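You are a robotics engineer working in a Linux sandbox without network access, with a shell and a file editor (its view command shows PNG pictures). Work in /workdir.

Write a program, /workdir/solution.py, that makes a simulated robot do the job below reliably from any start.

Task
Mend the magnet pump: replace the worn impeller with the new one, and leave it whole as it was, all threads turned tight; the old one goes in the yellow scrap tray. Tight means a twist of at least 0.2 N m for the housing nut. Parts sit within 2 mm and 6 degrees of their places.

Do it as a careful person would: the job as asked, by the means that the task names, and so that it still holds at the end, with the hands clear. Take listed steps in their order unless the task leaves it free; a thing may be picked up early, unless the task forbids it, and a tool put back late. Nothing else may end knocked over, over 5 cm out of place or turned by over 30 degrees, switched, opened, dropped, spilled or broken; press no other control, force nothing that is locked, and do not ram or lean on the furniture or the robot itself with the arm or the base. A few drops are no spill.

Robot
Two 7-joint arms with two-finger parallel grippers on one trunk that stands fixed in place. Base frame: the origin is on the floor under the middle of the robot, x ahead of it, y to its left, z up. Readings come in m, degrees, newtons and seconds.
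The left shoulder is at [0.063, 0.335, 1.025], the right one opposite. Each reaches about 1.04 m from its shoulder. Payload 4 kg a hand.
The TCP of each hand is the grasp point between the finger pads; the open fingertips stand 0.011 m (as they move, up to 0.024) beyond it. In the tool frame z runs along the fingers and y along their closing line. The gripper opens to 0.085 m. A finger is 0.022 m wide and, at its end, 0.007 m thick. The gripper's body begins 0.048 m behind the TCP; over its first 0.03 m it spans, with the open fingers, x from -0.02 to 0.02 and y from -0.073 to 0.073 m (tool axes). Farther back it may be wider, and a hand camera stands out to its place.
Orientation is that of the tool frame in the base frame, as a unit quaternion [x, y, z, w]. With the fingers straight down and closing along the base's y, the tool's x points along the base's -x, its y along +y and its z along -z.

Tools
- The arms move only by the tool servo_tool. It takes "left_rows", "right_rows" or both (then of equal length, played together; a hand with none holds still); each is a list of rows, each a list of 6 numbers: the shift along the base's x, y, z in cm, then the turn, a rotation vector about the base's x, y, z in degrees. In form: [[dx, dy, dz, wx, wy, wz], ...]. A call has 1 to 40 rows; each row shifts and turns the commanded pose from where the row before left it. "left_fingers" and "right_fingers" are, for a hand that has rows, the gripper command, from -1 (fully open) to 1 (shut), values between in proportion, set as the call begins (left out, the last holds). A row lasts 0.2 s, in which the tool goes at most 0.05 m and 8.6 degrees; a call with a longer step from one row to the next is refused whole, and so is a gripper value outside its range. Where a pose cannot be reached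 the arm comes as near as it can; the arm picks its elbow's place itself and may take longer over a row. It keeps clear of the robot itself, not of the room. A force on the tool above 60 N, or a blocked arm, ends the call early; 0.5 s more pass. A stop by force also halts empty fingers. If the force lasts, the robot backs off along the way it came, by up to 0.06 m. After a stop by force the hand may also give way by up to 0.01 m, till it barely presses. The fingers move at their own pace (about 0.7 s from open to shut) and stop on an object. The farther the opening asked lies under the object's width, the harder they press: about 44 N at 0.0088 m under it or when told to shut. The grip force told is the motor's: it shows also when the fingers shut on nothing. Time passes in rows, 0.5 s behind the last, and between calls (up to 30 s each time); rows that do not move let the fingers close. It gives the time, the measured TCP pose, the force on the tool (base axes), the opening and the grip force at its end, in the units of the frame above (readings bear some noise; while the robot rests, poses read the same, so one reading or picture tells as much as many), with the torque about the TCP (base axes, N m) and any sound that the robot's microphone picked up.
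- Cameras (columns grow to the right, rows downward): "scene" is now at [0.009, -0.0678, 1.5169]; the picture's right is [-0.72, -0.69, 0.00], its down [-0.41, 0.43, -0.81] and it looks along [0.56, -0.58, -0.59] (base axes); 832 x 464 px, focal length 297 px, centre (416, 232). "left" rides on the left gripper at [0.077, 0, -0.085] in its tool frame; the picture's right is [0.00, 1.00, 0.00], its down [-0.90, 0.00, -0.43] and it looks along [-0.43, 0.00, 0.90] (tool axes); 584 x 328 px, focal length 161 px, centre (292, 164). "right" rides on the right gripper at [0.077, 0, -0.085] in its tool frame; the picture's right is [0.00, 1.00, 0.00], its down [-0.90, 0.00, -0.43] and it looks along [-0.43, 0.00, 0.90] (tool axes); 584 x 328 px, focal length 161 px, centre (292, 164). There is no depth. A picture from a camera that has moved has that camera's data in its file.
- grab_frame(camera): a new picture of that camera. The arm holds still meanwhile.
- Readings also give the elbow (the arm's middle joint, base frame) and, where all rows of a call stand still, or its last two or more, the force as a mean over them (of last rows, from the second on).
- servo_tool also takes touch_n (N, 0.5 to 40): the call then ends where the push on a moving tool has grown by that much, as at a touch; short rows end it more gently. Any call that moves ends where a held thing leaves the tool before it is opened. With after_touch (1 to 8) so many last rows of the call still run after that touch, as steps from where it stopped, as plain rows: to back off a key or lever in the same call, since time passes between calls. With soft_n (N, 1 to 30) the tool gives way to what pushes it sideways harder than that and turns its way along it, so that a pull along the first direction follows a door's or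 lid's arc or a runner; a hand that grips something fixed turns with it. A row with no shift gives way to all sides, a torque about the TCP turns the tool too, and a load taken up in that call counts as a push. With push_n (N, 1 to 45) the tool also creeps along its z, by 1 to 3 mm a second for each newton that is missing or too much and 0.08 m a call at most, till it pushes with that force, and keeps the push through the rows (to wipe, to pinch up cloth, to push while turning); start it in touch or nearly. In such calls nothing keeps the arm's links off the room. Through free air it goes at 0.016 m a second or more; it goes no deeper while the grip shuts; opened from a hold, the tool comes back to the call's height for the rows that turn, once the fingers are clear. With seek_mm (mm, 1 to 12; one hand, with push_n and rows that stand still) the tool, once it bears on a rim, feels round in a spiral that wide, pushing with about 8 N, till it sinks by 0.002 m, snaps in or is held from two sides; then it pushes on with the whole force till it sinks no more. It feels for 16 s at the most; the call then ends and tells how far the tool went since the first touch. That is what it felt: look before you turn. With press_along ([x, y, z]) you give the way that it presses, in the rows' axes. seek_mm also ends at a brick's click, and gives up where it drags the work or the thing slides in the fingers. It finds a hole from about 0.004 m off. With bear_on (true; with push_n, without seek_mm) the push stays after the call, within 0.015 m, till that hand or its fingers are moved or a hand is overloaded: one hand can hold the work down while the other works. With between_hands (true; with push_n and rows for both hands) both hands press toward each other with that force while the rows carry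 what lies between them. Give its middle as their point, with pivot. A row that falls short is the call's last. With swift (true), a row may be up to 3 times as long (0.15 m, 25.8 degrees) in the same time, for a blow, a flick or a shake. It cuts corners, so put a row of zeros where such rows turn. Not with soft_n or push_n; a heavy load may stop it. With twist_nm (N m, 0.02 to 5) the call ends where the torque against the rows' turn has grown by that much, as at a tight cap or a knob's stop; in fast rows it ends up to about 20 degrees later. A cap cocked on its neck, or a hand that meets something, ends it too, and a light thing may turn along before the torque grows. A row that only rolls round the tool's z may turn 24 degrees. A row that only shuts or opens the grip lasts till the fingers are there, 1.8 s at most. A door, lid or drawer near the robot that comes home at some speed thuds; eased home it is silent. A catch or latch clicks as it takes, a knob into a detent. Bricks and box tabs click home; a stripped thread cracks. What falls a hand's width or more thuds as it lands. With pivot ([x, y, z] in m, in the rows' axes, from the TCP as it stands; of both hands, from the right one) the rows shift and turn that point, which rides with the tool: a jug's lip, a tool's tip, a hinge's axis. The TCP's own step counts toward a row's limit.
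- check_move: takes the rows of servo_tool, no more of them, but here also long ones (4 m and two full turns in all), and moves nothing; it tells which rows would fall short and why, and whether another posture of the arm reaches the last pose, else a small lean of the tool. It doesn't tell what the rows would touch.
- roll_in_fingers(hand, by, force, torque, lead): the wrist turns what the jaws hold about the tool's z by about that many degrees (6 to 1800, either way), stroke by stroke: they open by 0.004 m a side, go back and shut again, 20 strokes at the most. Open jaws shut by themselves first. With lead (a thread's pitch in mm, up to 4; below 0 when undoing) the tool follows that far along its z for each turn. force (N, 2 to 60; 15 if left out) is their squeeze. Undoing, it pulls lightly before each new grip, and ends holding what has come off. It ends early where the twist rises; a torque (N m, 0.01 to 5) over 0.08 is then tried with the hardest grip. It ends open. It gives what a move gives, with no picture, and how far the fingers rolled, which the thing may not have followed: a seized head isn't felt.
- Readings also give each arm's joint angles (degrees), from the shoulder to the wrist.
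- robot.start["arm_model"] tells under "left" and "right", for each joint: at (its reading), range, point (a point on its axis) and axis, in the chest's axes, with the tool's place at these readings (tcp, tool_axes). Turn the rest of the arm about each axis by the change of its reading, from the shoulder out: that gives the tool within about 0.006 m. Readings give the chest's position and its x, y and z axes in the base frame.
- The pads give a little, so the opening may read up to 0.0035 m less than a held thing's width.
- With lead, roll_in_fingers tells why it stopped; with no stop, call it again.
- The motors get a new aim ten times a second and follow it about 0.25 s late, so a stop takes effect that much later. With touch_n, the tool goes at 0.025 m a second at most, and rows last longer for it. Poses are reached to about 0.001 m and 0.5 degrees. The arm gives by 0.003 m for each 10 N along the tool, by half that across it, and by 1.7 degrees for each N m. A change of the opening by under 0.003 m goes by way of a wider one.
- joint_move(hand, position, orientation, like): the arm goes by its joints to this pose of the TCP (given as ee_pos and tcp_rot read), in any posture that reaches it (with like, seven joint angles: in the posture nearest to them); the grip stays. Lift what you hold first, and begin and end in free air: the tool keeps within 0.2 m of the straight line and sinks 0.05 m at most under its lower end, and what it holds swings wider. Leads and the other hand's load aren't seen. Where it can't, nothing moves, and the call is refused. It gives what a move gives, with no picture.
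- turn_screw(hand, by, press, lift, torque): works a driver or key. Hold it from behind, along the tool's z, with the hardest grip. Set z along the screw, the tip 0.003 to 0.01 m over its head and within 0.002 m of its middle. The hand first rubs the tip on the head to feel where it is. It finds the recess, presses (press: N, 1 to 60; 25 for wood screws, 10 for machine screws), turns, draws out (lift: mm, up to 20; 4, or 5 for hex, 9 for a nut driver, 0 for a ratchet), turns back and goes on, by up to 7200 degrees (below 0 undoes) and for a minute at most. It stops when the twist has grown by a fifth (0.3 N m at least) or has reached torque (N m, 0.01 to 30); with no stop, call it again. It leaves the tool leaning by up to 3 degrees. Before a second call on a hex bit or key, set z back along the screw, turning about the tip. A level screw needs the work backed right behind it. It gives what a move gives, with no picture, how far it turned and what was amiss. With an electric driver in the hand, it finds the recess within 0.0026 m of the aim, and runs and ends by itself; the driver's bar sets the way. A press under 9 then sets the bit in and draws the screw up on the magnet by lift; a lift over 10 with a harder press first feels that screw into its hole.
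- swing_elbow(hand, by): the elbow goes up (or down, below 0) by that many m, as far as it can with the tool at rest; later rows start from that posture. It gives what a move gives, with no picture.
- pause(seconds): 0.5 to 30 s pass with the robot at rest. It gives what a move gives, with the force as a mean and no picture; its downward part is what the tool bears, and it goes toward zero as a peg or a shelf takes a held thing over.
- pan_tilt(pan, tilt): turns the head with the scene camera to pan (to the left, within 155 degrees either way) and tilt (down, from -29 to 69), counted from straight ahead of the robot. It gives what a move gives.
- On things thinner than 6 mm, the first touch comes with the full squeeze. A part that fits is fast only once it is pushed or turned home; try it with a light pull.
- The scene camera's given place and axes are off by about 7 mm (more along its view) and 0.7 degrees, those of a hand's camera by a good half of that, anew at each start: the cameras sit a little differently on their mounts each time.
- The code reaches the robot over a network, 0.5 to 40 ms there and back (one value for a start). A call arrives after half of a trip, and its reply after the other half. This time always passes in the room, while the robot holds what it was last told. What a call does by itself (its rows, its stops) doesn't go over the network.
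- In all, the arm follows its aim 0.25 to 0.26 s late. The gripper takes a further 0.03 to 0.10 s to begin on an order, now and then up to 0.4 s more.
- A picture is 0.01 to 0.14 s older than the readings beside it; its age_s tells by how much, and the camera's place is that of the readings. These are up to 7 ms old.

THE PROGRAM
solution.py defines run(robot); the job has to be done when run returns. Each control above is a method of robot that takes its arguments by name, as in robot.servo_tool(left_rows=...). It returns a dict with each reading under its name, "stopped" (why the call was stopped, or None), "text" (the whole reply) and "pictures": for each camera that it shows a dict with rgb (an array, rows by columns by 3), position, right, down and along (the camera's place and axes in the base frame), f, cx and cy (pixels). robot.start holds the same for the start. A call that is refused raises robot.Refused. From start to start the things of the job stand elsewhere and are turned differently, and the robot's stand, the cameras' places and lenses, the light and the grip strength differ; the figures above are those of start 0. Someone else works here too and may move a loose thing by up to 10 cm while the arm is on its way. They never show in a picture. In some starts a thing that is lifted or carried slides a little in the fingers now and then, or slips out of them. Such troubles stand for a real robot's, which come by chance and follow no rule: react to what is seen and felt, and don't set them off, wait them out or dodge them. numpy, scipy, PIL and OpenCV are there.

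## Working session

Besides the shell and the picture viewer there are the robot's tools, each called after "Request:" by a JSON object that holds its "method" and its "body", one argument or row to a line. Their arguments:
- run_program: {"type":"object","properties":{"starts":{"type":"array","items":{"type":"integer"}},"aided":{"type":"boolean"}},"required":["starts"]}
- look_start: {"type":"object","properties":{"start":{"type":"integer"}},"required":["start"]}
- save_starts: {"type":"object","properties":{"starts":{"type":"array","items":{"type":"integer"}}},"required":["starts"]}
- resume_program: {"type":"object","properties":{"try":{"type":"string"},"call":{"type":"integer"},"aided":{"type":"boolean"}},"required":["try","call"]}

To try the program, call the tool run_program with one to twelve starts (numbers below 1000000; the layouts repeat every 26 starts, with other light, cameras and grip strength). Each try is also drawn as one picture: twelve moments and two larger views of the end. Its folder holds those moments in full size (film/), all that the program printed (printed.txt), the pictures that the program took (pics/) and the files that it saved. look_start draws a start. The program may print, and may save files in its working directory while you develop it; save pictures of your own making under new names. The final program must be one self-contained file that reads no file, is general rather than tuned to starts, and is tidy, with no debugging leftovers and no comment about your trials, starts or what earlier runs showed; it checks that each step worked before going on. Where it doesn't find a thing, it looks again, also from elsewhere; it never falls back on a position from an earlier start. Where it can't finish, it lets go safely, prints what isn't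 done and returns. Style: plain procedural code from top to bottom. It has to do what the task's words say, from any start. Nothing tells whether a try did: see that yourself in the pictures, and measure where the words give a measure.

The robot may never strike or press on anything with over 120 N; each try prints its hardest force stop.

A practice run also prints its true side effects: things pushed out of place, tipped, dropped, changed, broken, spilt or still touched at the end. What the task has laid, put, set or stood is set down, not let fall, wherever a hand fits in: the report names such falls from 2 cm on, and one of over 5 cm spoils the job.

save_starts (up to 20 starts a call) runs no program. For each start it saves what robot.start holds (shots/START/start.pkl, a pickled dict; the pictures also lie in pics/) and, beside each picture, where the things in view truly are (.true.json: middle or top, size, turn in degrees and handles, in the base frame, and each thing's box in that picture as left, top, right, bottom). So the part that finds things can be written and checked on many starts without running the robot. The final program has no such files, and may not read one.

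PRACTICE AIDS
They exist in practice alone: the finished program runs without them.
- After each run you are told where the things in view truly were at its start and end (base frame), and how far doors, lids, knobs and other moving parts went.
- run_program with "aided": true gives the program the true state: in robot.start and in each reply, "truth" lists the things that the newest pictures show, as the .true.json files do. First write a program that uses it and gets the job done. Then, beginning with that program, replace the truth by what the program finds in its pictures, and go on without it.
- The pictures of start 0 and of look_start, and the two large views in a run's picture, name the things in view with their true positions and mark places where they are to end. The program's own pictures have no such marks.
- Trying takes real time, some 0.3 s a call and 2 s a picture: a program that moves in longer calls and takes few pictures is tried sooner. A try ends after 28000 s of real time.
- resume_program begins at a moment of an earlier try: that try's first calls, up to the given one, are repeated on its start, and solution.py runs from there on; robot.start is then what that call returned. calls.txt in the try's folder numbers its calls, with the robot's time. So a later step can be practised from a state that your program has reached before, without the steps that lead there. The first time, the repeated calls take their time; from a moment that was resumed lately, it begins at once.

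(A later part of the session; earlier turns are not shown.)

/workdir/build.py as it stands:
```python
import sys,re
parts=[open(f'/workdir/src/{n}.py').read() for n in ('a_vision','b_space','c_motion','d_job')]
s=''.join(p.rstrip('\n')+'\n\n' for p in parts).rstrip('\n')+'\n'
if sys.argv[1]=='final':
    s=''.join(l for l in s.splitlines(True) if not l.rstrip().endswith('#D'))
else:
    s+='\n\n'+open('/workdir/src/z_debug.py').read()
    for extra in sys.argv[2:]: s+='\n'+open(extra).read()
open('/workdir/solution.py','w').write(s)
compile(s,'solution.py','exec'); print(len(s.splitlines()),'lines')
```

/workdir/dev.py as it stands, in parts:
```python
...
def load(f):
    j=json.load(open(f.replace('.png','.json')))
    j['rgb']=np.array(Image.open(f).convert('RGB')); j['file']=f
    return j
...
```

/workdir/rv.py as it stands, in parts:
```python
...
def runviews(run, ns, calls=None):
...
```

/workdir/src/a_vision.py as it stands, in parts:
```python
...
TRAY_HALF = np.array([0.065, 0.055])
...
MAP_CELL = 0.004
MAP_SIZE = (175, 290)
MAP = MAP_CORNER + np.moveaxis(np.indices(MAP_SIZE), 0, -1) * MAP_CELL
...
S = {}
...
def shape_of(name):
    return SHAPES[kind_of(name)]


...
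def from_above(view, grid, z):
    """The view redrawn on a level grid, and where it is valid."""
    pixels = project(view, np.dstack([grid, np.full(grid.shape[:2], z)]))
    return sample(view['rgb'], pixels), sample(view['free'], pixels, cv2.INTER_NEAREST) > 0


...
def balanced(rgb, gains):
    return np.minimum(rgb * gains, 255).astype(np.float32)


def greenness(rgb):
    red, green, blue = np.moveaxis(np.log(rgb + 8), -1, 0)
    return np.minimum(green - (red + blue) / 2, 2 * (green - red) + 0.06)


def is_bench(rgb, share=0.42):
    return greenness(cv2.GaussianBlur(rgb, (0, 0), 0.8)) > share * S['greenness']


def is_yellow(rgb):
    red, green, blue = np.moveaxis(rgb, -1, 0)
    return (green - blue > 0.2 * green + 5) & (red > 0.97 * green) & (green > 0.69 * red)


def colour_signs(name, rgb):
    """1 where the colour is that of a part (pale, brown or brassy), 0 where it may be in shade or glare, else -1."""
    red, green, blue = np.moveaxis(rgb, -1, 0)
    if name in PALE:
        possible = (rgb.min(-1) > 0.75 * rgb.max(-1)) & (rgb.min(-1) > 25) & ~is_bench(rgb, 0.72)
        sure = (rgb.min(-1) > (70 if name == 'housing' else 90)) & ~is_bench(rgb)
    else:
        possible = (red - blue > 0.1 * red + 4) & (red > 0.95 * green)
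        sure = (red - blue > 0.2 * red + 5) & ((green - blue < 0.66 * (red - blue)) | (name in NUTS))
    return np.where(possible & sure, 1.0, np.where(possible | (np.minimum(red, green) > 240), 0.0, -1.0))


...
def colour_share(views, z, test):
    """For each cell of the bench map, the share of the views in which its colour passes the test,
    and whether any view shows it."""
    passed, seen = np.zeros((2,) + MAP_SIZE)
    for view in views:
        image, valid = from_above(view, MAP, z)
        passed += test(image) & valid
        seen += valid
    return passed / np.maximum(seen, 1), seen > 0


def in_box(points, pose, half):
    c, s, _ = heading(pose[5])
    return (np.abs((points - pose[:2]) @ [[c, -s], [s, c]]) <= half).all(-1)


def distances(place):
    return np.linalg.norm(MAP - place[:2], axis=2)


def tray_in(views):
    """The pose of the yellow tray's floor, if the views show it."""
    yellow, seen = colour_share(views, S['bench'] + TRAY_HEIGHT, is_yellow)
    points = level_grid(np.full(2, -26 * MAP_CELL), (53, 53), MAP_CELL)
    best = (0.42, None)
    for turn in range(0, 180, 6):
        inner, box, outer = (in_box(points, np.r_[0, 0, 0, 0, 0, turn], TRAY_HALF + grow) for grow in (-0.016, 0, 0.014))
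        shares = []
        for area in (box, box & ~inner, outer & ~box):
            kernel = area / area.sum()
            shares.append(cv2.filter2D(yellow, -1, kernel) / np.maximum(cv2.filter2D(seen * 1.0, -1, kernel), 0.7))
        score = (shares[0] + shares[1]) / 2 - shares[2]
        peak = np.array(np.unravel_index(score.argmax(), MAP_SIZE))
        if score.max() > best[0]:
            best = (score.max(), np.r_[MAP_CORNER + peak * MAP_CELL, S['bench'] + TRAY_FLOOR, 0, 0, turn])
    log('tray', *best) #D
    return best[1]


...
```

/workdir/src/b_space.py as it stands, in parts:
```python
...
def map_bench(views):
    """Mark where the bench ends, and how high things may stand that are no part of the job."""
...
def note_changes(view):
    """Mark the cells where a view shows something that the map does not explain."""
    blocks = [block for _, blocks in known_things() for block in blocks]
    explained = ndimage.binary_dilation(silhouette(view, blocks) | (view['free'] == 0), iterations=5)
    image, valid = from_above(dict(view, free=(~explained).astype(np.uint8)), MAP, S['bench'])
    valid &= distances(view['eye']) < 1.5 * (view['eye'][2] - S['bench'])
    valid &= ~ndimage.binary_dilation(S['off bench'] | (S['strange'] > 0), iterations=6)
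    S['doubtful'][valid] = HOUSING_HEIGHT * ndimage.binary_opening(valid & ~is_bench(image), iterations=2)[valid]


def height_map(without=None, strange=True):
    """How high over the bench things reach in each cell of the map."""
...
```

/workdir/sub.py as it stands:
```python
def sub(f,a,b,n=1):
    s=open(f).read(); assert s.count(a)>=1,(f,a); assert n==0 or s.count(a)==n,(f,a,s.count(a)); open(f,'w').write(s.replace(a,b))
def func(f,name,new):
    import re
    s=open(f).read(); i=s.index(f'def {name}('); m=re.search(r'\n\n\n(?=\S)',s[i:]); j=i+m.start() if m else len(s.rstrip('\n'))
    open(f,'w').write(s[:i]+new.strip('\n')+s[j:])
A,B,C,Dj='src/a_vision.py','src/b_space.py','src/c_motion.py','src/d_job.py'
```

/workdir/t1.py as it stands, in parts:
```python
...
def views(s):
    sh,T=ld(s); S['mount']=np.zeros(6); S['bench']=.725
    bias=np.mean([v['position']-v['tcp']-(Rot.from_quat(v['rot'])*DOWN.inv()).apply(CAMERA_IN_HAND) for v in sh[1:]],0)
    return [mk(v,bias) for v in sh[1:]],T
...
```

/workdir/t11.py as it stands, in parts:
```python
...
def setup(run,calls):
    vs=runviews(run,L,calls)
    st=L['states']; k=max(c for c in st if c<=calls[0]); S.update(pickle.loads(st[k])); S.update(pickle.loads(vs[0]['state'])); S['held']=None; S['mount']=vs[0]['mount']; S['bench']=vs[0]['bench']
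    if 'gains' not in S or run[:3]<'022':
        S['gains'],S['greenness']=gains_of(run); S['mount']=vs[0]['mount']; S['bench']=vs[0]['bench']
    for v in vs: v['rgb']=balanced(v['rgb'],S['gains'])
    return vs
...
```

```bash
cd /workdir && cat > t18.py <<'EOF'
from t11 import *
from PIL import Image
vs=setup('027_start205',(35,))+setup('027_start277',(35,)); ims=[]
for v in vs:
    ims.append(Image.fromarray(v['rgb'].astype(np.uint8))); m=np.dstack([is_yellow(v['rgb'])*255,is_bench(v['rgb'])*160,(v['rgb'][...,:2].min(2)>245)*255]); ims.append(Image.fromarray(m.astype(np.uint8)))
W=Image.new('RGB',(1168,656))
for k,i in enumerate(ims): W.paste(i,(584*(k%2),328*(k//2)))
W.save('/tmp/m.png')
EOF
python3 t18.py
```

```text
(no output)
```

View /tmp/m.png

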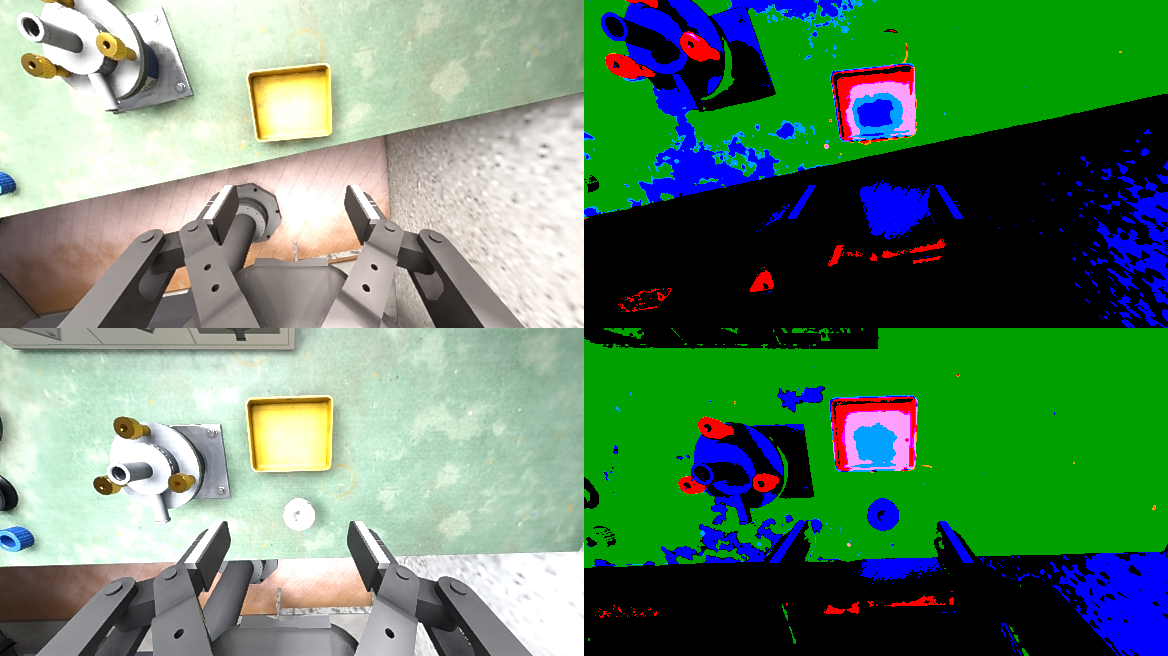

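```bash
cd /workdir && python3 - <<'EOF'
from sub import *
func(A,'is_yellow','''
def is_glare(rgb):
    return rgb[..., :2].min(-1) > 240


def yellowness(rgb):
    red, green, blue = np.moveaxis(rgb, -1, 0)
    return np.maximum((green - blue > 0.2 * green + 5) & (red > 0.97 * green) & (green > 0.69 * red), 0.4 * is_glare(rgb))
''')
sub(A,"possible | (np.minimum(red, green) > 240)","possible | is_glare(rgb)")
sub(A,"passed += test(image) & valid","passed += test(image) * valid")
sub(A,"TRAY_HEIGHT, is_yellow)","TRAY_HEIGHT, yellowness)")
EOF
cat > t22.py <<'EOF'
from t11 import *
from PIL import Image
ims=[]
for s in (205,277,298,255):
    run=f'027_start{s}'; V,st=pickle.load(open(f'runs/{run}/views.pkl','rb')); ks=sorted(st)
    vs=runviews(run,L,[v['call'] for v in V[:6]]+[35]); S.update(pickle.loads(st[ks[1]]))
    for v in vs: v['rgb']=balanced(v['rgb'],S['gains'])
    tray_in(vs[:6]); tray_in(vs[6:]); map_bench(vs[:6]); S['doubtful'][:]=0; note_changes(vs[6])
    img=from_above(vs[4],MAP,S['bench'])[0].astype(np.uint8)
    m=np.dstack([(S['strange']>0)*255,(height_map(strange=False)>0)*200,S['off bench']*120+(S['doubtful']>0)*135]).astype(np.uint8)
    ims.append(np.hstack([img[::-1,::-1],m[::-1,::-1]]))
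Image.fromarray(np.vstack([np.hstack(ims[:2]),np.hstack(ims[2:])])).resize((1392,420)).save('/tmp/m.png')
EOF
python3 t22.py
```

```text
tray 0.539 [ 0.592  -0.446   0.7292  0.      0.     84.    ]
tray 0.631 [ 0.588  -0.446   0.7292  0.      0.     84.    ]
tray 0.736 [ 0.748  -0.35    0.7285  0.      0.     90.    ]
tray 0.768 [ 0.748  -0.35    0.7285  0.      0.     90.    ]
tray 0.741 [ 0.748 -0.45   0.729  0.     0.    90.   ]
tray 0.831 [ 0.744 -0.45   0.729  0.     0.    90.   ]
tray 0.637 [  0.652   -0.318    0.7288   0.       0.     174.    ]
tray 0.747 [  0.652   -0.318    0.7288   0.       0.     174.    ]
```

View /tmp/m.png

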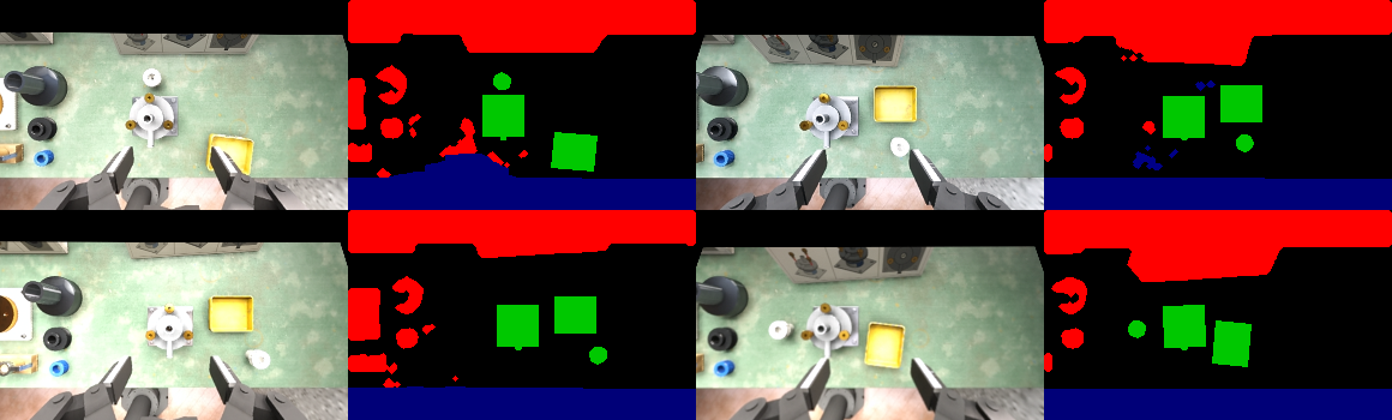

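```bash
cd /workdir && python3 - <<'EOF'
from sub import *
func(B,'map_bench','''
def cells_without(views, test):
    """The cells of the map where most views fail a test of colour, specks left out."""
    cells = ndimage.binary_closing(colour_share(views, S['bench'], test)[0] < 0.45, iterations=2, border_value=1)
    cells = ndimage.binary_opening(cells, iterations=2, border_value=1)
    cells &= (distances(S['pump']) > 0.105) & ~in_box(MAP, S['tray'], TRAY_HALF + 0.012)
    for name, pose in S['parts'].items():
        cells &= distances(pose) > shape_of(name)['radius'] + 0.025
    return cells


def map_bench(views):
    """Mark where the bench ends, and how high things may stand that are no part of the job."""
    near_pump = distances(S['pump']) < 0.3
    pictures = [from_above(view, MAP, S['bench']) for view in views]
    S['greenness'] = np.percentile(np.concatenate([greenness(rgb[valid & near_pump]) for rgb, valid in pictures]), 60)
    edge = ndimage.percentile_filter(cells_without(views, is_bench).argmin(axis=0), 30, 181)
    S['off bench'] = np.arange(MAP_SIZE[0])[:, None] < edge
    strange = ndimage.binary_opening(cells_without(views, may_be_bench) & ~S['off bench'], iterations=2)
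    S['strange'] = strange * np.clip(1.5 * MAP_CELL * ndimage.distance_transform_edt(strange), 0.09, 0.27)
    # Parts are not looked for off the bench or on other things; at first the new impeller is one of the small ones.
    S['barred'] = S['off bench'] | ndimage.binary_opening(strange, iterations=2 if 'new impeller' in S['parts'] else 16)
''')
sub(B,"valid & ~is_bench(image), iterations=2)","valid & ~may_be_bench(image), iterations=2)")
sub(A,'''def yellowness(rgb):''','''def may_be_bench(rgb):
    return is_bench(rgb) | is_glare(rgb)


def yellowness(rgb):''')
s=open('t22.py').read()
s=s.replace("(205,277,298,255)","(205,277,298,255,281,252,276,287)").replace("np.vstack([np.hstack(ims[:2]),np.hstack(ims[2:])])).resize((1392,420))","np.vstack([np.hstack(ims[k:k+2]) for k in (0,2,4,6)])).resize((1392,840))")
open('t22.py','w').write(s)
EOF
python3 t22.py >/dev/null
```

```text
(no output)
```

View /tmp/m.png

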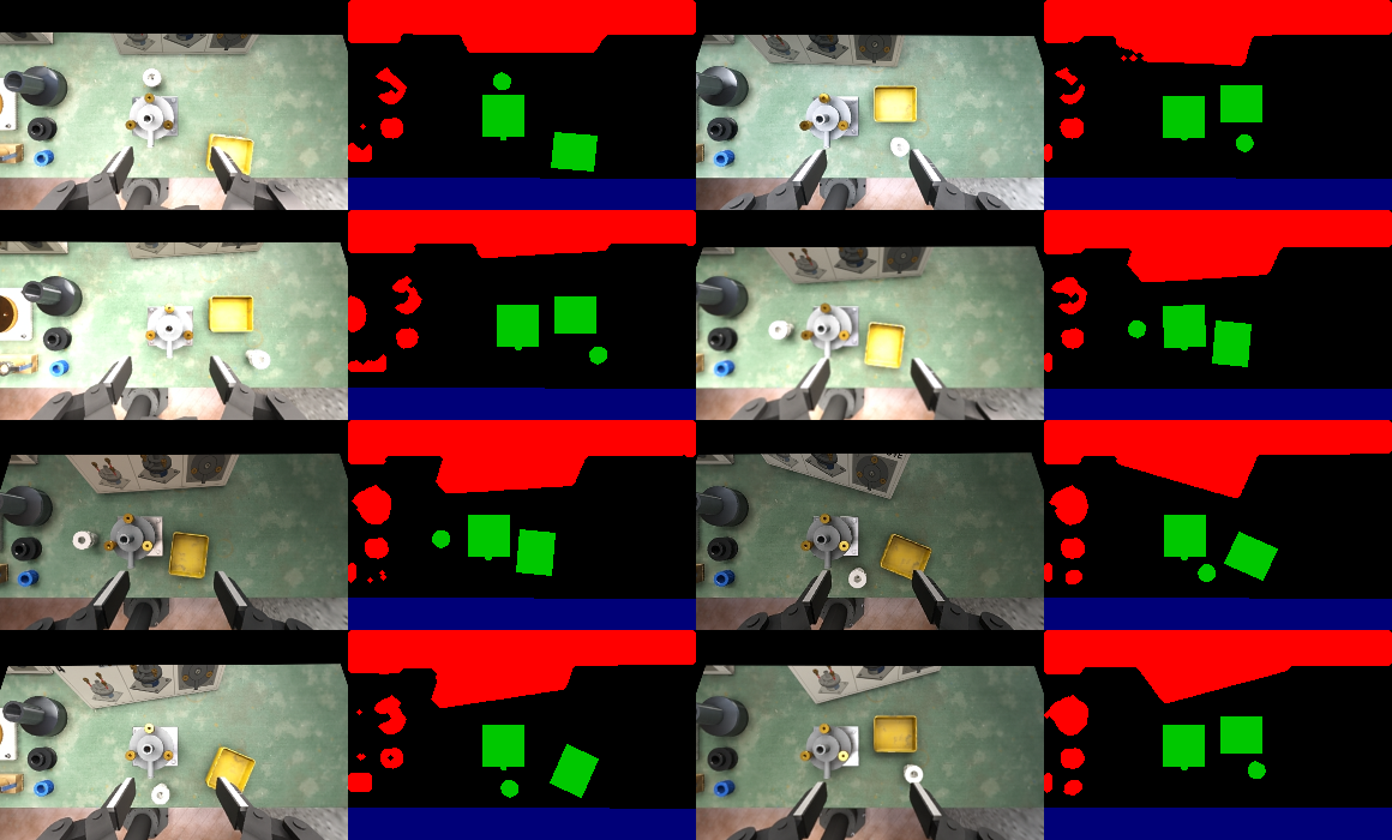

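```bash
cd /workdir && python3 - <<'EOF'
from sub import *
sub(A,"2 * (green - red) + 0.06)","2 * (green - np.maximum(red, blue)) + 0.06)")
EOF
python3 t22.py >/dev/null; rm -f runs/*/gains.pkl; python3 t13.py | cut -c1-100; python3 build.py dev
```

```text
017_start10 273 housing 0 (array([ 0.2,  0.3, -0.7]), 0) 0.78 4.9
017_start12 285 housing 53 (array([ 0.1, -0.4,  1.1]), 53) 0.79 7.3
017_start12 291 housing 53 (array([ 0.2, -0.2,  0.7]), 53) 0.79 8.0
017_start12 315 housing 53 (array([10.5,  6.2, -2.8]), 54) 0.73 8.1
017_start10 359 housing 23 (array([ 0.5,  0.7, -0.6]), 23) 0.77 8.0
017_start10 383 housing 23 (array([ 0.5,  0.5, -0.3]), 23) 0.78 8.2
017_start10 365 housing 23 (array([ 0.4,  0.7, -0.4]), 23) 0.76 8.1
017_start12 949 third nut 73 (array([0.3, 0.3, 0.3]), 70) 0.77 3.2
017_start12 799 housing 0 (array([-0.3, -0.1,  0.6]), 0) 0.91 7.7
017_start1 466 second nut 0 (array([0.6, 0.4, 0.4]), 1) 0.85 2.1
017_start18 29 new impeller 0 (array([ 0.2, -0.2, -0.2]), 1) 0.8 3.8
020_start17 314 new impeller 75 (array([ 0. , -0.1,  0.6]), 77) 0.69 3.9
020_start17 141 first nut 90 (array([-0.4, -0.7, -0.5]), 92) 0.59 3.4
020_start2 358 first nut 90 (array([0.2, 0.3, 0.6]), 80) 0.59 2.0
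020_start8 200 first nut 74 (array([ 0.7,  0. , -0.9]), 76) 0.75 2.1
1576 lines
```

View /tmp/m.png

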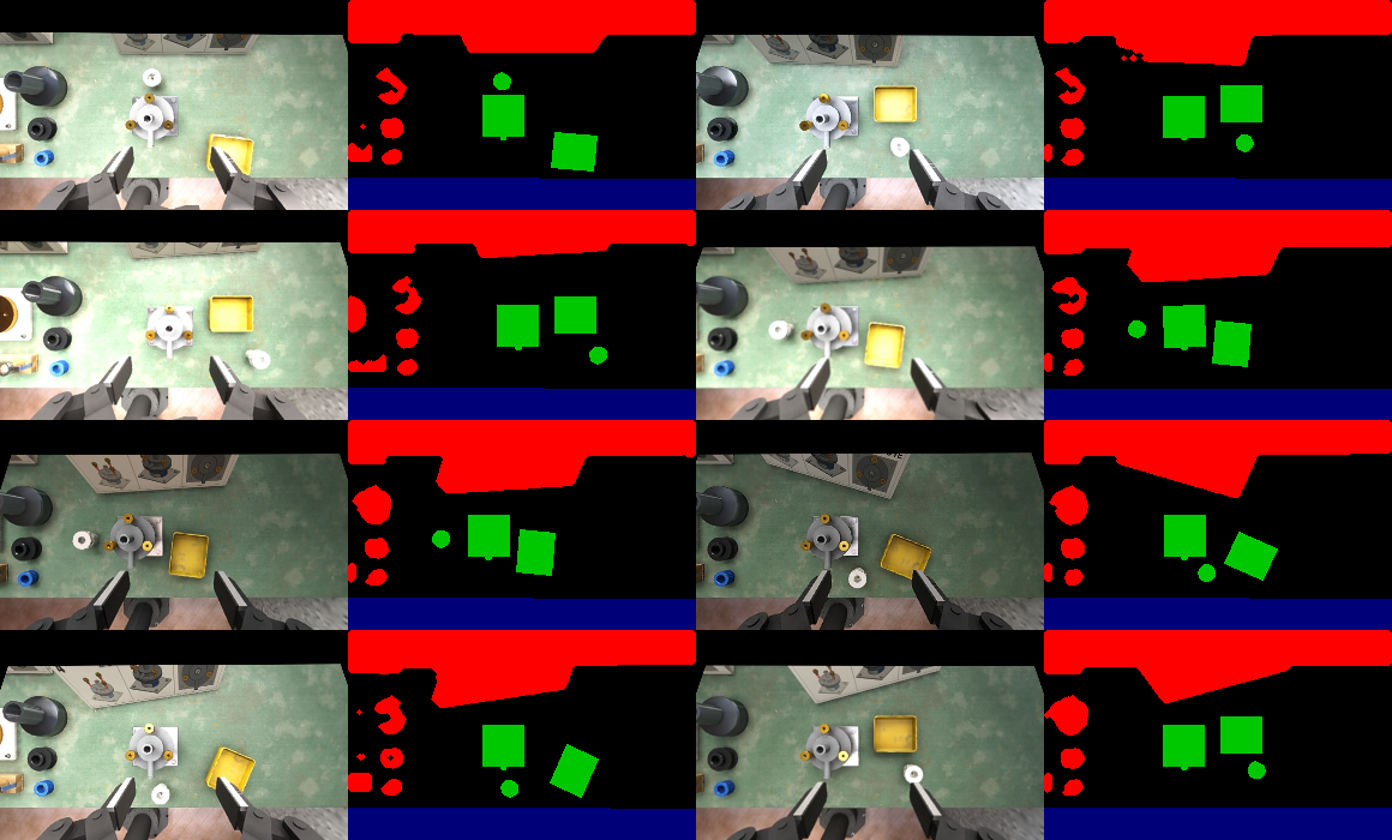

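Request:
{"method": "run_program", "body": {
  "starts": [298,277,205,255,281,252,274,237,276,254,287,29],
  "aided": true
}}

```text
start 298: the program ran to its end; ended at 1490 s after 746 calls; force stops 0; side effects: none; picture: runs/028_start298/film.png
truly, at the start (base frame, m): new impeller middle [0.613, -0.527, 0.747], turned -110.0 degrees; pump housing middle [0.702, -0.26, 0.813], turned -90.0 degrees; housing nut middle [0.76, -0.26, 0.805], turned -90.0 degrees; housing nut middle [0.693, -0.213, 0.805], turned -90.0 degrees; housing nut middle [0.693, -0.307, 0.805], turned -90.0 degrees; yellow scrap tray top [0.75, -0.45, 0.729], turned -90.0 degrees; crown ring middle [0.575, 0.1, 0.734], turned -90.0 degrees; line feeder middle [0.59, 0.207, 0.759], turned -90.0 degrees; tailing jaw middle [0.67, 0.105, 0.739], turned -90.0 degrees; drive shaft middle [0.59, 0.28, 0.799], turned -90.0 degrees; winch drum middle [0.805, 0.095, 0.765], turned -90.0 degrees; winch parts block middle [0.59, 0.29, 0.748], turned -90.0 degrees
truly, at the end (base frame, m): new impeller middle [0.71, -0.261, 0.779], turned -38.0 degrees; pump housing middle [0.703, -0.26, 0.813], turned -90.0 degrees; housing nut middle [0.76, -0.26, 0.805], turned 29.0 degrees; housing nut middle [0.693, -0.213, 0.805], turned 156.0 degrees; housing nut middle [0.693, -0.307, 0.805], turned 29.0 degrees; worn impeller middle [0.747, -0.451, 0.751], turned -92.0 degrees; yellow scrap tray top [0.75, -0.45, 0.729], turned -90.0 degrees; scrap tray middle [0.75, -0.45, 0.74], turned -90.0 degrees; drive shaft middle [0.59, 0.28, 0.799], turned -90.0 degrees; leaflet middle [1.04, -0.335, 0.858], turned -86.0 degrees; winch parts block middle [0.59, 0.29, 0.748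], turned -90.0 degrees; line feeder middle [0.59, 0.207, 0.759], turned -90.0 degrees
Trying again: the second nut does not run down.
The pump is mended.
t 1486.6 calls 744

start 277: the program ran to its end; ended at 1243 s after 653 calls; force stops 0; side effects: none; picture: runs/028_start277/film.png
truly, at the start (base frame, m): new impeller middle [0.622, -0.361, 0.747], turned 24.0 degrees; pump housing middle [0.702, -0.16, 0.813], turned -90.0 degrees; housing nut middle [0.76, -0.16, 0.805], turned -90.0 degrees; housing nut middle [0.693, -0.113, 0.805], turned -90.0 degrees; housing nut middle [0.693, -0.207, 0.805], turned -90.0 degrees; yellow scrap tray top [0.75, -0.35, 0.729], turned -90.0 degrees; crown ring middle [0.575, 0.2, 0.734], turned -90.0 degrees; line feeder middle [0.59, 0.307, 0.759], turned -90.0 degrees
truly, at the end (base frame, m): new impeller middle [0.71, -0.16, 0.779], turned 10.0 degrees; pump housing middle [0.701, -0.16, 0.813], turned -90.0 degrees; housing nut middle [0.76, -0.16, 0.805], turned 40.0 degrees; housing nut middle [0.693, -0.113, 0.805], turned 29.0 degrees; housing nut middle [0.693, -0.207, 0.805], turned 27.0 degrees; worn impeller middle [0.753, -0.348, 0.751], turned -92.0 degrees; yellow scrap tray top [0.75, -0.35, 0.729], turned -90.0 degrees; scrap tray middle [0.75, -0.35, 0.74], turned -90.0 degrees; drive shaft middle [0.59, 0.38, 0.799], turned -90.0 degrees; leaflet middle [0.976, -0.154, 0.858], turned -92.0 degrees; line feeder middle [0.59, 0.307, 0.759], turned -90.0 degrees; gear pin middle [0.59, 0.43, 0.742], turned -90.0 degrees; winch parts block middle [0.59, 0.39, 0.748], turned -90.0 degrees
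Trying again: the new impeller slipped out of the fingers.
The pump is mended.
t 1239.8 calls 651

start 205: the program ran to its end; ended at 1510 s after 835 calls; force stops 0; side effects: none; picture: runs/028_start205/film.png
truly, at the start (base frame, m): new impeller middle [0.826, -0.206, 0.747], turned 136.0 degrees; pump housing middle [0.702, -0.21, 0.813], turned -90.0 degrees; housing nut middle [0.76, -0.21, 0.805], turned -90.0 degrees; housing nut middle [0.693, -0.163, 0.805], turned -90.0 degrees; housing nut middle [0.693, -0.257, 0.805], turned -90.0 degrees; yellow scrap tray top [0.592, -0.446, 0.729], turned 83.0 degrees; crown ring middle [0.575, 0.15, 0.734], turned -90.0 degrees; line feeder middle [0.59, 0.257, 0.759], turned -90.0 degrees; tailing jaw middle [0.67, 0.155, 0.739], turned -90.0 degrees; drive shaft middle [0.59, 0.33, 0.799], turned -90.0 degrees; scrap tray middle [0.592, -0.446, 0.74], turned 83.0 degrees; winch drum middle [0.805, 0.145, 0.765], turned -90.0 degrees; winch parts block middle [0.59, 0.34, 0.748], turned -90.0 degrees
truly, at the end (base frame, m): new impeller middle [0.71, -0.209, 0.779], turned -177.0 degrees; pump housing middle [0.702, -0.211, 0.813], turned -90.0 degrees; housing nut middle [0.76, -0.21, 0.805], turned 30.0 degrees; housing nut middle [0.693, -0.163, 0.805], turned 31.0 degrees; housing nut middle [0.693, -0.257, 0.805], turned -88.0 degrees; worn impeller middle [0.592, -0.447, 0.751], turned -113.0 degrees; yellow scrap tray top [0.592, -0.446, 0.729], turned 83.0 degrees; scrap tray middle [0.592, -0.446, 0.74], turned 83.0 degrees; drive shaft middle [0.59, 0.33, 0.799], turned -90.0 degrees; gear pin middle [0.59, 0.38, 0.742], turned -90.0 degrees; line feeder middle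 [0.59, 0.257, 0.759], turned -90.0 degrees; winch parts block middle [0.59, 0.34, 0.748], turned -90.0 degrees
Trying again: the third nut is not where it was.
Trying again: the third nut does not catch its thread.
Trying again: the third nut is not where it was.
The pump is mended.
t 1507.0 calls 833

start 255: the program ran to its end; ended at 1290 s after 672 calls; force stops 0; side effects: none; picture: runs/028_start255/film.png
truly, at the start (base frame, m): new impeller middle [0.701, -0.003, 0.747], turned 178.0 degrees; pump housing middle [0.702, -0.16, 0.813], turned -90.0 degrees; housing nut middle [0.76, -0.16, 0.805], turned -90.0 degrees; housing nut middle [0.693, -0.113, 0.805], turned -90.0 degrees; housing nut middle [0.693, -0.207, 0.805], turned -90.0 degrees; yellow scrap tray top [0.654, -0.317, 0.729], turned 173.0 degrees; scrap tray middle [0.654, -0.317, 0.74], turned 173.0 degrees; crown ring middle [0.575, 0.2, 0.734], turned -90.0 degrees; line feeder middle [0.59, 0.307, 0.759], turned -90.0 degrees; tailing jaw middle [0.67, 0.205, 0.739], turned -90.0 degrees; drive shaft middle [0.59, 0.38, 0.799], turned -90.0 degrees
truly, at the end (base frame, m): new impeller middle [0.709, -0.16, 0.779], turned 163.0 degrees; pump housing middle [0.702, -0.16, 0.813], turned -90.0 degrees; housing nut middle [0.76, -0.16, 0.805], turned 25.0 degrees; housing nut middle [0.693, -0.113, 0.805], turned 27.0 degrees; housing nut middle [0.693, -0.207, 0.805], turned 28.0 degrees; worn impeller middle [0.652, -0.317, 0.751], turned -164.0 degrees; yellow scrap tray top [0.654, -0.317, 0.729], turned 173.0 degrees; scrap tray middle [0.654, -0.317, 0.74], turned 173.0 degrees; drive shaft middle [0.59, 0.38, 0.799], turned -90.0 degrees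; line feeder middle [0.59, 0.307, 0.759], turned -90.0 degrees; leaflet middle [0.96, -0.225, 0.858], turned -86.0 degrees; winch parts block middle [0.59, 0.39, 0.748], turned -90.0 degrees
Trying again: the new impeller is not where it was.
The pump is mended.
t 1286.8 calls 670

start 281: the program ran to its end; ended at 1197 s after 591 calls; force stops 0; side effects: none; picture: runs/028_start281/film.png
truly, at the start (base frame, m): new impeller middle [0.701, -0.003, 0.747], turned 178.0 degrees; pump housing middle [0.702, -0.16, 0.813], turned -90.0 degrees; housing nut middle [0.76, -0.16, 0.805], turned -90.0 degrees; housing nut middle [0.693, -0.113, 0.805], turned -90.0 degrees; housing nut middle [0.693, -0.207, 0.805], turned -90.0 degrees; yellow scrap tray top [0.654, -0.317, 0.729], turned 173.0 degrees; crown ring middle [0.575, 0.2, 0.734], turned -90.0 degrees; tailing jaw middle [0.67, 0.205, 0.739], turned -90.0 degrees; line feeder middle [0.59, 0.307, 0.759], turned -90.0 degrees; drive shaft middle [0.59, 0.38, 0.799], turned -90.0 degrees; winch drum middle [0.805, 0.195, 0.765], turned -90.0 degrees; scrap tray middle [0.654, -0.317, 0.74], turned 173.0 degrees; winch parts block middle [0.59, 0.39, 0.748], turned -90.0 degrees
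truly, at the end (base frame, m): new impeller middle [0.711, -0.16, 0.779], turned -149.0 degrees; pump housing middle [0.701, -0.16, 0.813], turned -90.0 degrees; housing nut middle [0.76, -0.16, 0.805], turned 42.0 degrees; housing nut middle [0.693, -0.113, 0.805], turned 17.0 degrees; housing nut middle [0.693, -0.207, 0.805], turned 32.0 degrees; worn impeller middle [0.652, -0.318, 0.751], turned 112.0 degrees; yellow scrap tray top [0.654, -0.317, 0.729], turned 173.0 degrees; scrap tray middle [0.654, -0.317, 0.74], turned 173.0 degrees; drive shaft middle [0.59, 0.38, 0.799], turned -90.0 degrees; line feeder middle [0.59, 0.307, 0.759], turned -90.0 degrees; gear pin middle [0.59, 0.43, 0.742], turned -90.0 degrees; leaflet middle [0.96, -0.225, 0.858], turned -86.0 degrees; winch parts block middle [0.59, 0.39, 0.748], turned -90.0 degrees
The pump is mended.
t 1193.9 calls 589

start 252: the program ran to its end; ended at 1204 s after 594 calls; force stops 0; side effects: none; picture: runs/028_start252/film.png
truly, at the start (base frame, m): new impeller middle [0.587, -0.235, 0.747], turned 27.0 degrees; pump housing middle [0.702, -0.16, 0.813], turned -90.0 degrees; housing nut middle [0.76, -0.16, 0.805], turned -90.0 degrees; housing nut middle [0.693, -0.113, 0.805], turned -90.0 degrees; housing nut middle [0.693, -0.207, 0.805], turned -90.0 degrees; yellow scrap tray top [0.646, -0.382, 0.729], turned -112.0 degrees; scrap tray middle [0.646, -0.382, 0.74], turned -112.0 degrees; crown ring middle [0.575, 0.2, 0.734], turned -90.0 degrees; line feeder middle [0.59, 0.307, 0.759], turned -90.0 degrees
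truly, at the end (base frame, m): new impeller middle [0.71, -0.161, 0.779], turned 77.0 degrees; pump housing middle [0.702, -0.16, 0.813], turned -90.0 degrees; housing nut middle [0.76, -0.16, 0.805], turned 42.0 degrees; housing nut middle [0.693, -0.113, 0.805], turned 29.0 degrees; housing nut middle [0.693, -0.207, 0.805], turned -29.0 degrees; worn impeller middle [0.643, -0.382, 0.751], turned -140.0 degrees; yellow scrap tray top [0.646, -0.382, 0.729], turned -112.0 degrees; scrap tray middle [0.646, -0.382, 0.74], turned -112.0 degrees; drive shaft middle [0.59, 0.38, 0.799], turned -90.0 degrees; line feeder middle [0.59, 0.307, 0.759], turned -90.0 degrees; gear pin middle [0.59, 0.43, 0.742], turned -90.0 degrees; winch parts block middle [0.59, 0.39, 0.748], turned -90.0 degrees
The pump is mended.
t 1201.4 calls 592

start 274: the program ran to its end; ended at 1269 s after 672 calls; force stops 0; side effects: none; picture: runs/028_start274/film.png
truly, at the start (base frame, m): new impeller middle [0.698, 0.003, 0.747], turned -75.0 degrees; pump housing middle [0.702, -0.16, 0.813], turned -90.0 degrees; housing nut middle [0.76, -0.16, 0.805], turned -90.0 degrees; housing nut middle [0.693, -0.113, 0.805], turned -90.0 degrees; housing nut middle [0.693, -0.207, 0.805], turned -90.0 degrees; yellow scrap tray top [0.713, -0.325, 0.729], turned -4.0 degrees; crown ring middle [0.575, 0.2, 0.734], turned -90.0 degrees; line feeder middle [0.59, 0.307, 0.759], turned -90.0 degrees; tailing jaw middle [0.67, 0.205, 0.739], turned -90.0 degrees; drive shaft middle [0.59, 0.38, 0.799], turned -90.0 degrees
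truly, at the end (base frame, m): new impeller middle [0.71, -0.159, 0.779], turned -119.0 degrees; pump housing middle [0.701, -0.159, 0.813], turned -90.0 degrees; housing nut middle [0.76, -0.16, 0.805], turned 11.0 degrees; housing nut middle [0.693, -0.113, 0.805], turned 29.0 degrees; housing nut middle [0.693, -0.207, 0.805], turned 29.0 degrees; worn impeller middle [0.712, -0.328, 0.751], turned -30.0 degrees; yellow scrap tray top [0.713, -0.325, 0.729], turned -4.0 degrees; scrap tray middle [0.713, -0.325, 0.74], turned -4.0 degrees; drive shaft middle [0.59, 0.38, 0.799], turned -90.0 degrees; line feeder middle [0.59, 0.307, 0.759], turned -90.0 degrees; winch parts block middle [0.59, 0.39, 0.748], turned -90.0 degrees
The pump is mended.
t 1265.7 calls 670

start 237: the program ran to its end; ended at 1187 s after 599 calls; force stops 0; side effects: none; picture: runs/028_start237/film.png
truly, at the start (base frame, m): new impeller middle [0.714, -0.003, 0.747], turned 51.0 degrees; pump housing middle [0.702, -0.16, 0.813], turned -90.0 degrees; housing nut middle [0.76, -0.16, 0.805], turned -90.0 degrees; housing nut middle [0.693, -0.113, 0.805], turned -90.0 degrees; housing nut middle [0.693, -0.207, 0.805], turned -90.0 degrees; yellow scrap tray top [0.75, -0.35, 0.729], turned -90.0 degrees; crown ring middle [0.575, 0.2, 0.734], turned -90.0 degrees; line feeder middle [0.59, 0.307, 0.759], turned -90.0 degrees; drive shaft middle [0.59, 0.38, 0.799], turned -90.0 degrees; tailing jaw middle [0.67, 0.205, 0.739], turned -90.0 degrees
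truly, at the end (base frame, m): new impeller middle [0.71, -0.159, 0.779], turned 38.0 degrees; pump housing middle [0.702, -0.16, 0.813], turned -90.0 degrees; housing nut middle [0.76, -0.16, 0.805], turned 0.0 degrees; housing nut middle [0.693, -0.113, 0.805], turned 29.0 degrees; housing nut middle [0.693, -0.207, 0.805], turned 30.0 degrees; worn impeller middle [0.75, -0.35, 0.751], turned -91.0 degrees; yellow scrap tray top [0.75, -0.35, 0.729], turned -90.0 degrees; scrap tray middle [0.75, -0.35, 0.74], turned -90.0 degrees; leaflet middle [0.946, -0.285, 0.858], turned -92.0 degrees; drive shaft middle [0.59, 0.38, 0.799], turned -90.0 degrees; line feeder middle [0.59, 0.307, 0.759], turned -90.0 degrees; gear pin middle [0.59, 0.43, 0.742], turned -90.0 degrees; winch parts block middle [0.59, 0.39, 0.748], turned -90.0 degrees
The pump is mended.
t 1183.9 calls 597

start 276: the program ran to its end; ended at 1291 s after 707 calls; force stops 0; side effects: none; picture: runs/028_start276/film.png
truly, at the start (base frame, m): new impeller middle [0.568, -0.232, 0.747], turned -78.0 degrees; pump housing middle [0.702, -0.21, 0.813], turned -90.0 degrees; housing nut middle [0.76, -0.21, 0.805], turned -90.0 degrees; housing nut middle [0.693, -0.163, 0.805], turned -90.0 degrees; housing nut middle [0.693, -0.257, 0.805], turned -90.0 degrees; yellow scrap tray top [0.63, -0.447, 0.729], turned -24.0 degrees; crown ring middle [0.575, 0.15, 0.734], turned -90.0 degrees; line feeder middle [0.59, 0.257, 0.759], turned -90.0 degrees; drive shaft middle [0.59, 0.33, 0.799], turned -90.0 degrees; tailing jaw middle [0.67, 0.155, 0.739], turned -90.0 degrees
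truly, at the end (base frame, m): new impeller middle [0.71, -0.209, 0.779], turned -34.0 degrees; pump housing middle [0.703, -0.21, 0.813], turned -90.0 degrees; housing nut middle [0.76, -0.21, 0.805], turned 31.0 degrees; housing nut middle [0.693, -0.163, 0.805], turned 13.0 degrees; housing nut middle [0.693, -0.257, 0.805], turned -12.0 degrees; worn impeller middle [0.629, -0.447, 0.751], turned -68.0 degrees; yellow scrap tray top [0.63, -0.447, 0.729], turned -24.0 degrees; scrap tray middle [0.63, -0.447, 0.74], turned -24.0 degrees; drive shaft middle [0.59, 0.33, 0.799], turned -90.0 degrees; gear pin middle [0.59, 0.38, 0.742], turned -90.0 degrees; line feeder middle [0.59, 0.257, 0.759], turned -90.0 degrees; winch parts block middle [0.59, 0.34, 0.748], turned -90.0 degrees
The pump is mended.
t 1287.9 calls 705

start 254: the program ran to its end; ended at 1138 s after 562 calls; force stops 0; side effects: none; picture: runs/028_start254/film.png
truly, at the start (base frame, m): new impeller middle [0.776, -0.13, 0.747], turned 40.0 degrees; pump housing middle [0.702, -0.26, 0.813], turned -90.0 degrees; housing nut middle [0.76, -0.26, 0.805], turned -90.0 degrees; housing nut middle [0.693, -0.213, 0.805], turned -90.0 degrees; housing nut middle [0.693, -0.307, 0.805], turned -90.0 degrees; yellow scrap tray top [0.75, -0.45, 0.729], turned -90.0 degrees; crown ring middle [0.575, 0.1, 0.734], turned -90.0 degrees; line feeder middle [0.59, 0.207, 0.759], turned -90.0 degrees; scrap tray middle [0.75, -0.45, 0.74], turned -90.0 degrees; drive shaft middle [0.59, 0.28, 0.799], turned -90.0 degrees; tailing jaw middle [0.67, 0.105, 0.739], turned -90.0 degrees
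truly, at the end (base frame, m): new impeller middle [0.711, -0.259, 0.779], turned 16.0 degrees; pump housing middle [0.703, -0.26, 0.813], turned -90.0 degrees; housing nut middle [0.76, -0.26, 0.805], turned 41.0 degrees; housing nut middle [0.693, -0.213, 0.805], turned 29.0 degrees; housing nut middle [0.693, -0.307, 0.805], turned 30.0 degrees; worn impeller middle [0.748, -0.449, 0.751], turned -151.0 degrees; yellow scrap tray top [0.75, -0.45, 0.729], turned -90.0 degrees; scrap tray middle [0.75, -0.45, 0.74], turned -90.0 degrees; drive shaft middle [0.59, 0.28, 0.799], turned -90.0 degrees; leaflet middle [0.954, -0.204, 0.858], turned -91.0 degrees; winch parts block middle [0.59, 0.29, 0.748], turned -90.0 degrees; line feeder middle [0.59, 0.207, 0.759], turned -90.0 degrees
The pump is mended.
t 1135.0 calls 560

start 287: the program ran to its end; ended at 1284 s after 635 calls; force stops 0; side effects: none; picture: runs/028_start287/film.png
truly, at the start (base frame, m): new impeller middle [0.63, -0.401, 0.747], turned -27.0 degrees; pump housing middle [0.702, -0.16, 0.813], turned -90.0 degrees; housing nut middle [0.76, -0.16, 0.805], turned -90.0 degrees; housing nut middle [0.693, -0.113, 0.805], turned -90.0 degrees; housing nut middle [0.693, -0.207, 0.805], turned -90.0 degrees; yellow scrap tray top [0.75, -0.35, 0.729], turned -90.0 degrees; crown ring middle [0.575, 0.2, 0.734], turned -90.0 degrees; tailing jaw middle [0.67, 0.205, 0.739], turned -90.0 degrees; line feeder middle [0.59, 0.307, 0.759], turned -90.0 degrees; drive shaft middle [0.59, 0.38, 0.799], turned -90.0 degrees; scrap tray middle [0.75, -0.35, 0.74], turned -90.0 degrees; winch drum middle [0.805, 0.195, 0.765], turned -90.0 degrees; winch parts block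 middle [0.59, 0.39, 0.748], turned -90.0 degrees
truly, at the end (base frame, m): new impeller middle [0.71, -0.161, 0.779], turned 27.0 degrees; pump housing middle [0.701, -0.161, 0.813], turned -90.0 degrees; housing nut middle [0.76, -0.16, 0.805], turned 28.0 degrees; housing nut middle [0.693, -0.113, 0.805], turned 25.0 degrees; housing nut middle [0.693, -0.207, 0.805], turned 30.0 degrees; worn impeller middle [0.752, -0.35, 0.751], turned 178.0 degrees; yellow scrap tray top [0.75, -0.35, 0.729], turned -90.0 degrees; scrap tray middle [0.75, -0.35, 0.74], turned -90.0 degrees; leaflet middle [0.997, -0.273, 0.858], turned -75.0 degrees; drive shaft middle [0.59, 0.38, 0.799], turned -90.0 degrees; line feeder middle [0.59, 0.307, 0.759], turned -90.0 degrees; gear pin middle [0.59, 0.43, 0.742], turned -90.0 degrees; winch parts block middle [0.59, 0.39, 0.748], turned -90.0 degrees
Trying again: the first nut is not where it was.
The pump is mended.
t 1281.1 calls 633

start 29: the program ran to its end; ended at 1308 s after 670 calls; force stops 0; side effects: none; picture: runs/028_start29/film.png
truly, at the start (base frame, m): new impeller middle [0.714, -0.003, 0.747], turned 51.0 degrees; pump housing middle [0.702, -0.16, 0.813], turned -90.0 degrees; housing nut middle [0.76, -0.16, 0.805], turned -90.0 degrees; housing nut middle [0.693, -0.113, 0.805], turned -90.0 degrees; housing nut middle [0.693, -0.207, 0.805], turned -90.0 degrees; yellow scrap tray top [0.75, -0.35, 0.729], turned -90.0 degrees; crown ring middle [0.575, 0.2, 0.734], turned -90.0 degrees; line feeder middle [0.59, 0.307, 0.759], turned -90.0 degrees; drive shaft middle [0.59, 0.38, 0.799], turned -90.0 degrees; tailing jaw middle [0.67, 0.205, 0.739], turned -90.0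 degrees
truly, at the end (base frame, m): new impeller middle [0.71, -0.161, 0.779], turned 84.0 degrees; pump housing middle [0.702, -0.161, 0.813], turned -90.0 degrees; housing nut middle [0.76, -0.16, 0.805], turned -6.0 degrees; housing nut middle [0.693, -0.113, 0.805], turned 14.0 degrees; housing nut middle [0.693, -0.207, 0.805], turned -129.0 degrees; worn impeller middle [0.749, -0.35, 0.751], turned -46.0 degrees; yellow scrap tray top [0.75, -0.35, 0.729], turned -90.0 degrees; scrap tray middle [0.75, -0.35, 0.74], turned -90.0 degrees; leaflet middle [0.946, -0.285, 0.858], turned -92.0 degrees; drive shaft middle [0.59, 0.38, 0.799], turned -90.0 degrees; line feeder middle [0.59, 0.307, 0.759], turned -90.0 degrees; winch parts block middle [0.59, 0.39, 0.748], turned -90.0 degrees
Trying again: the third nut slipped out of the fingers.
The pump is mended.
t 1304.8 calls 668
```

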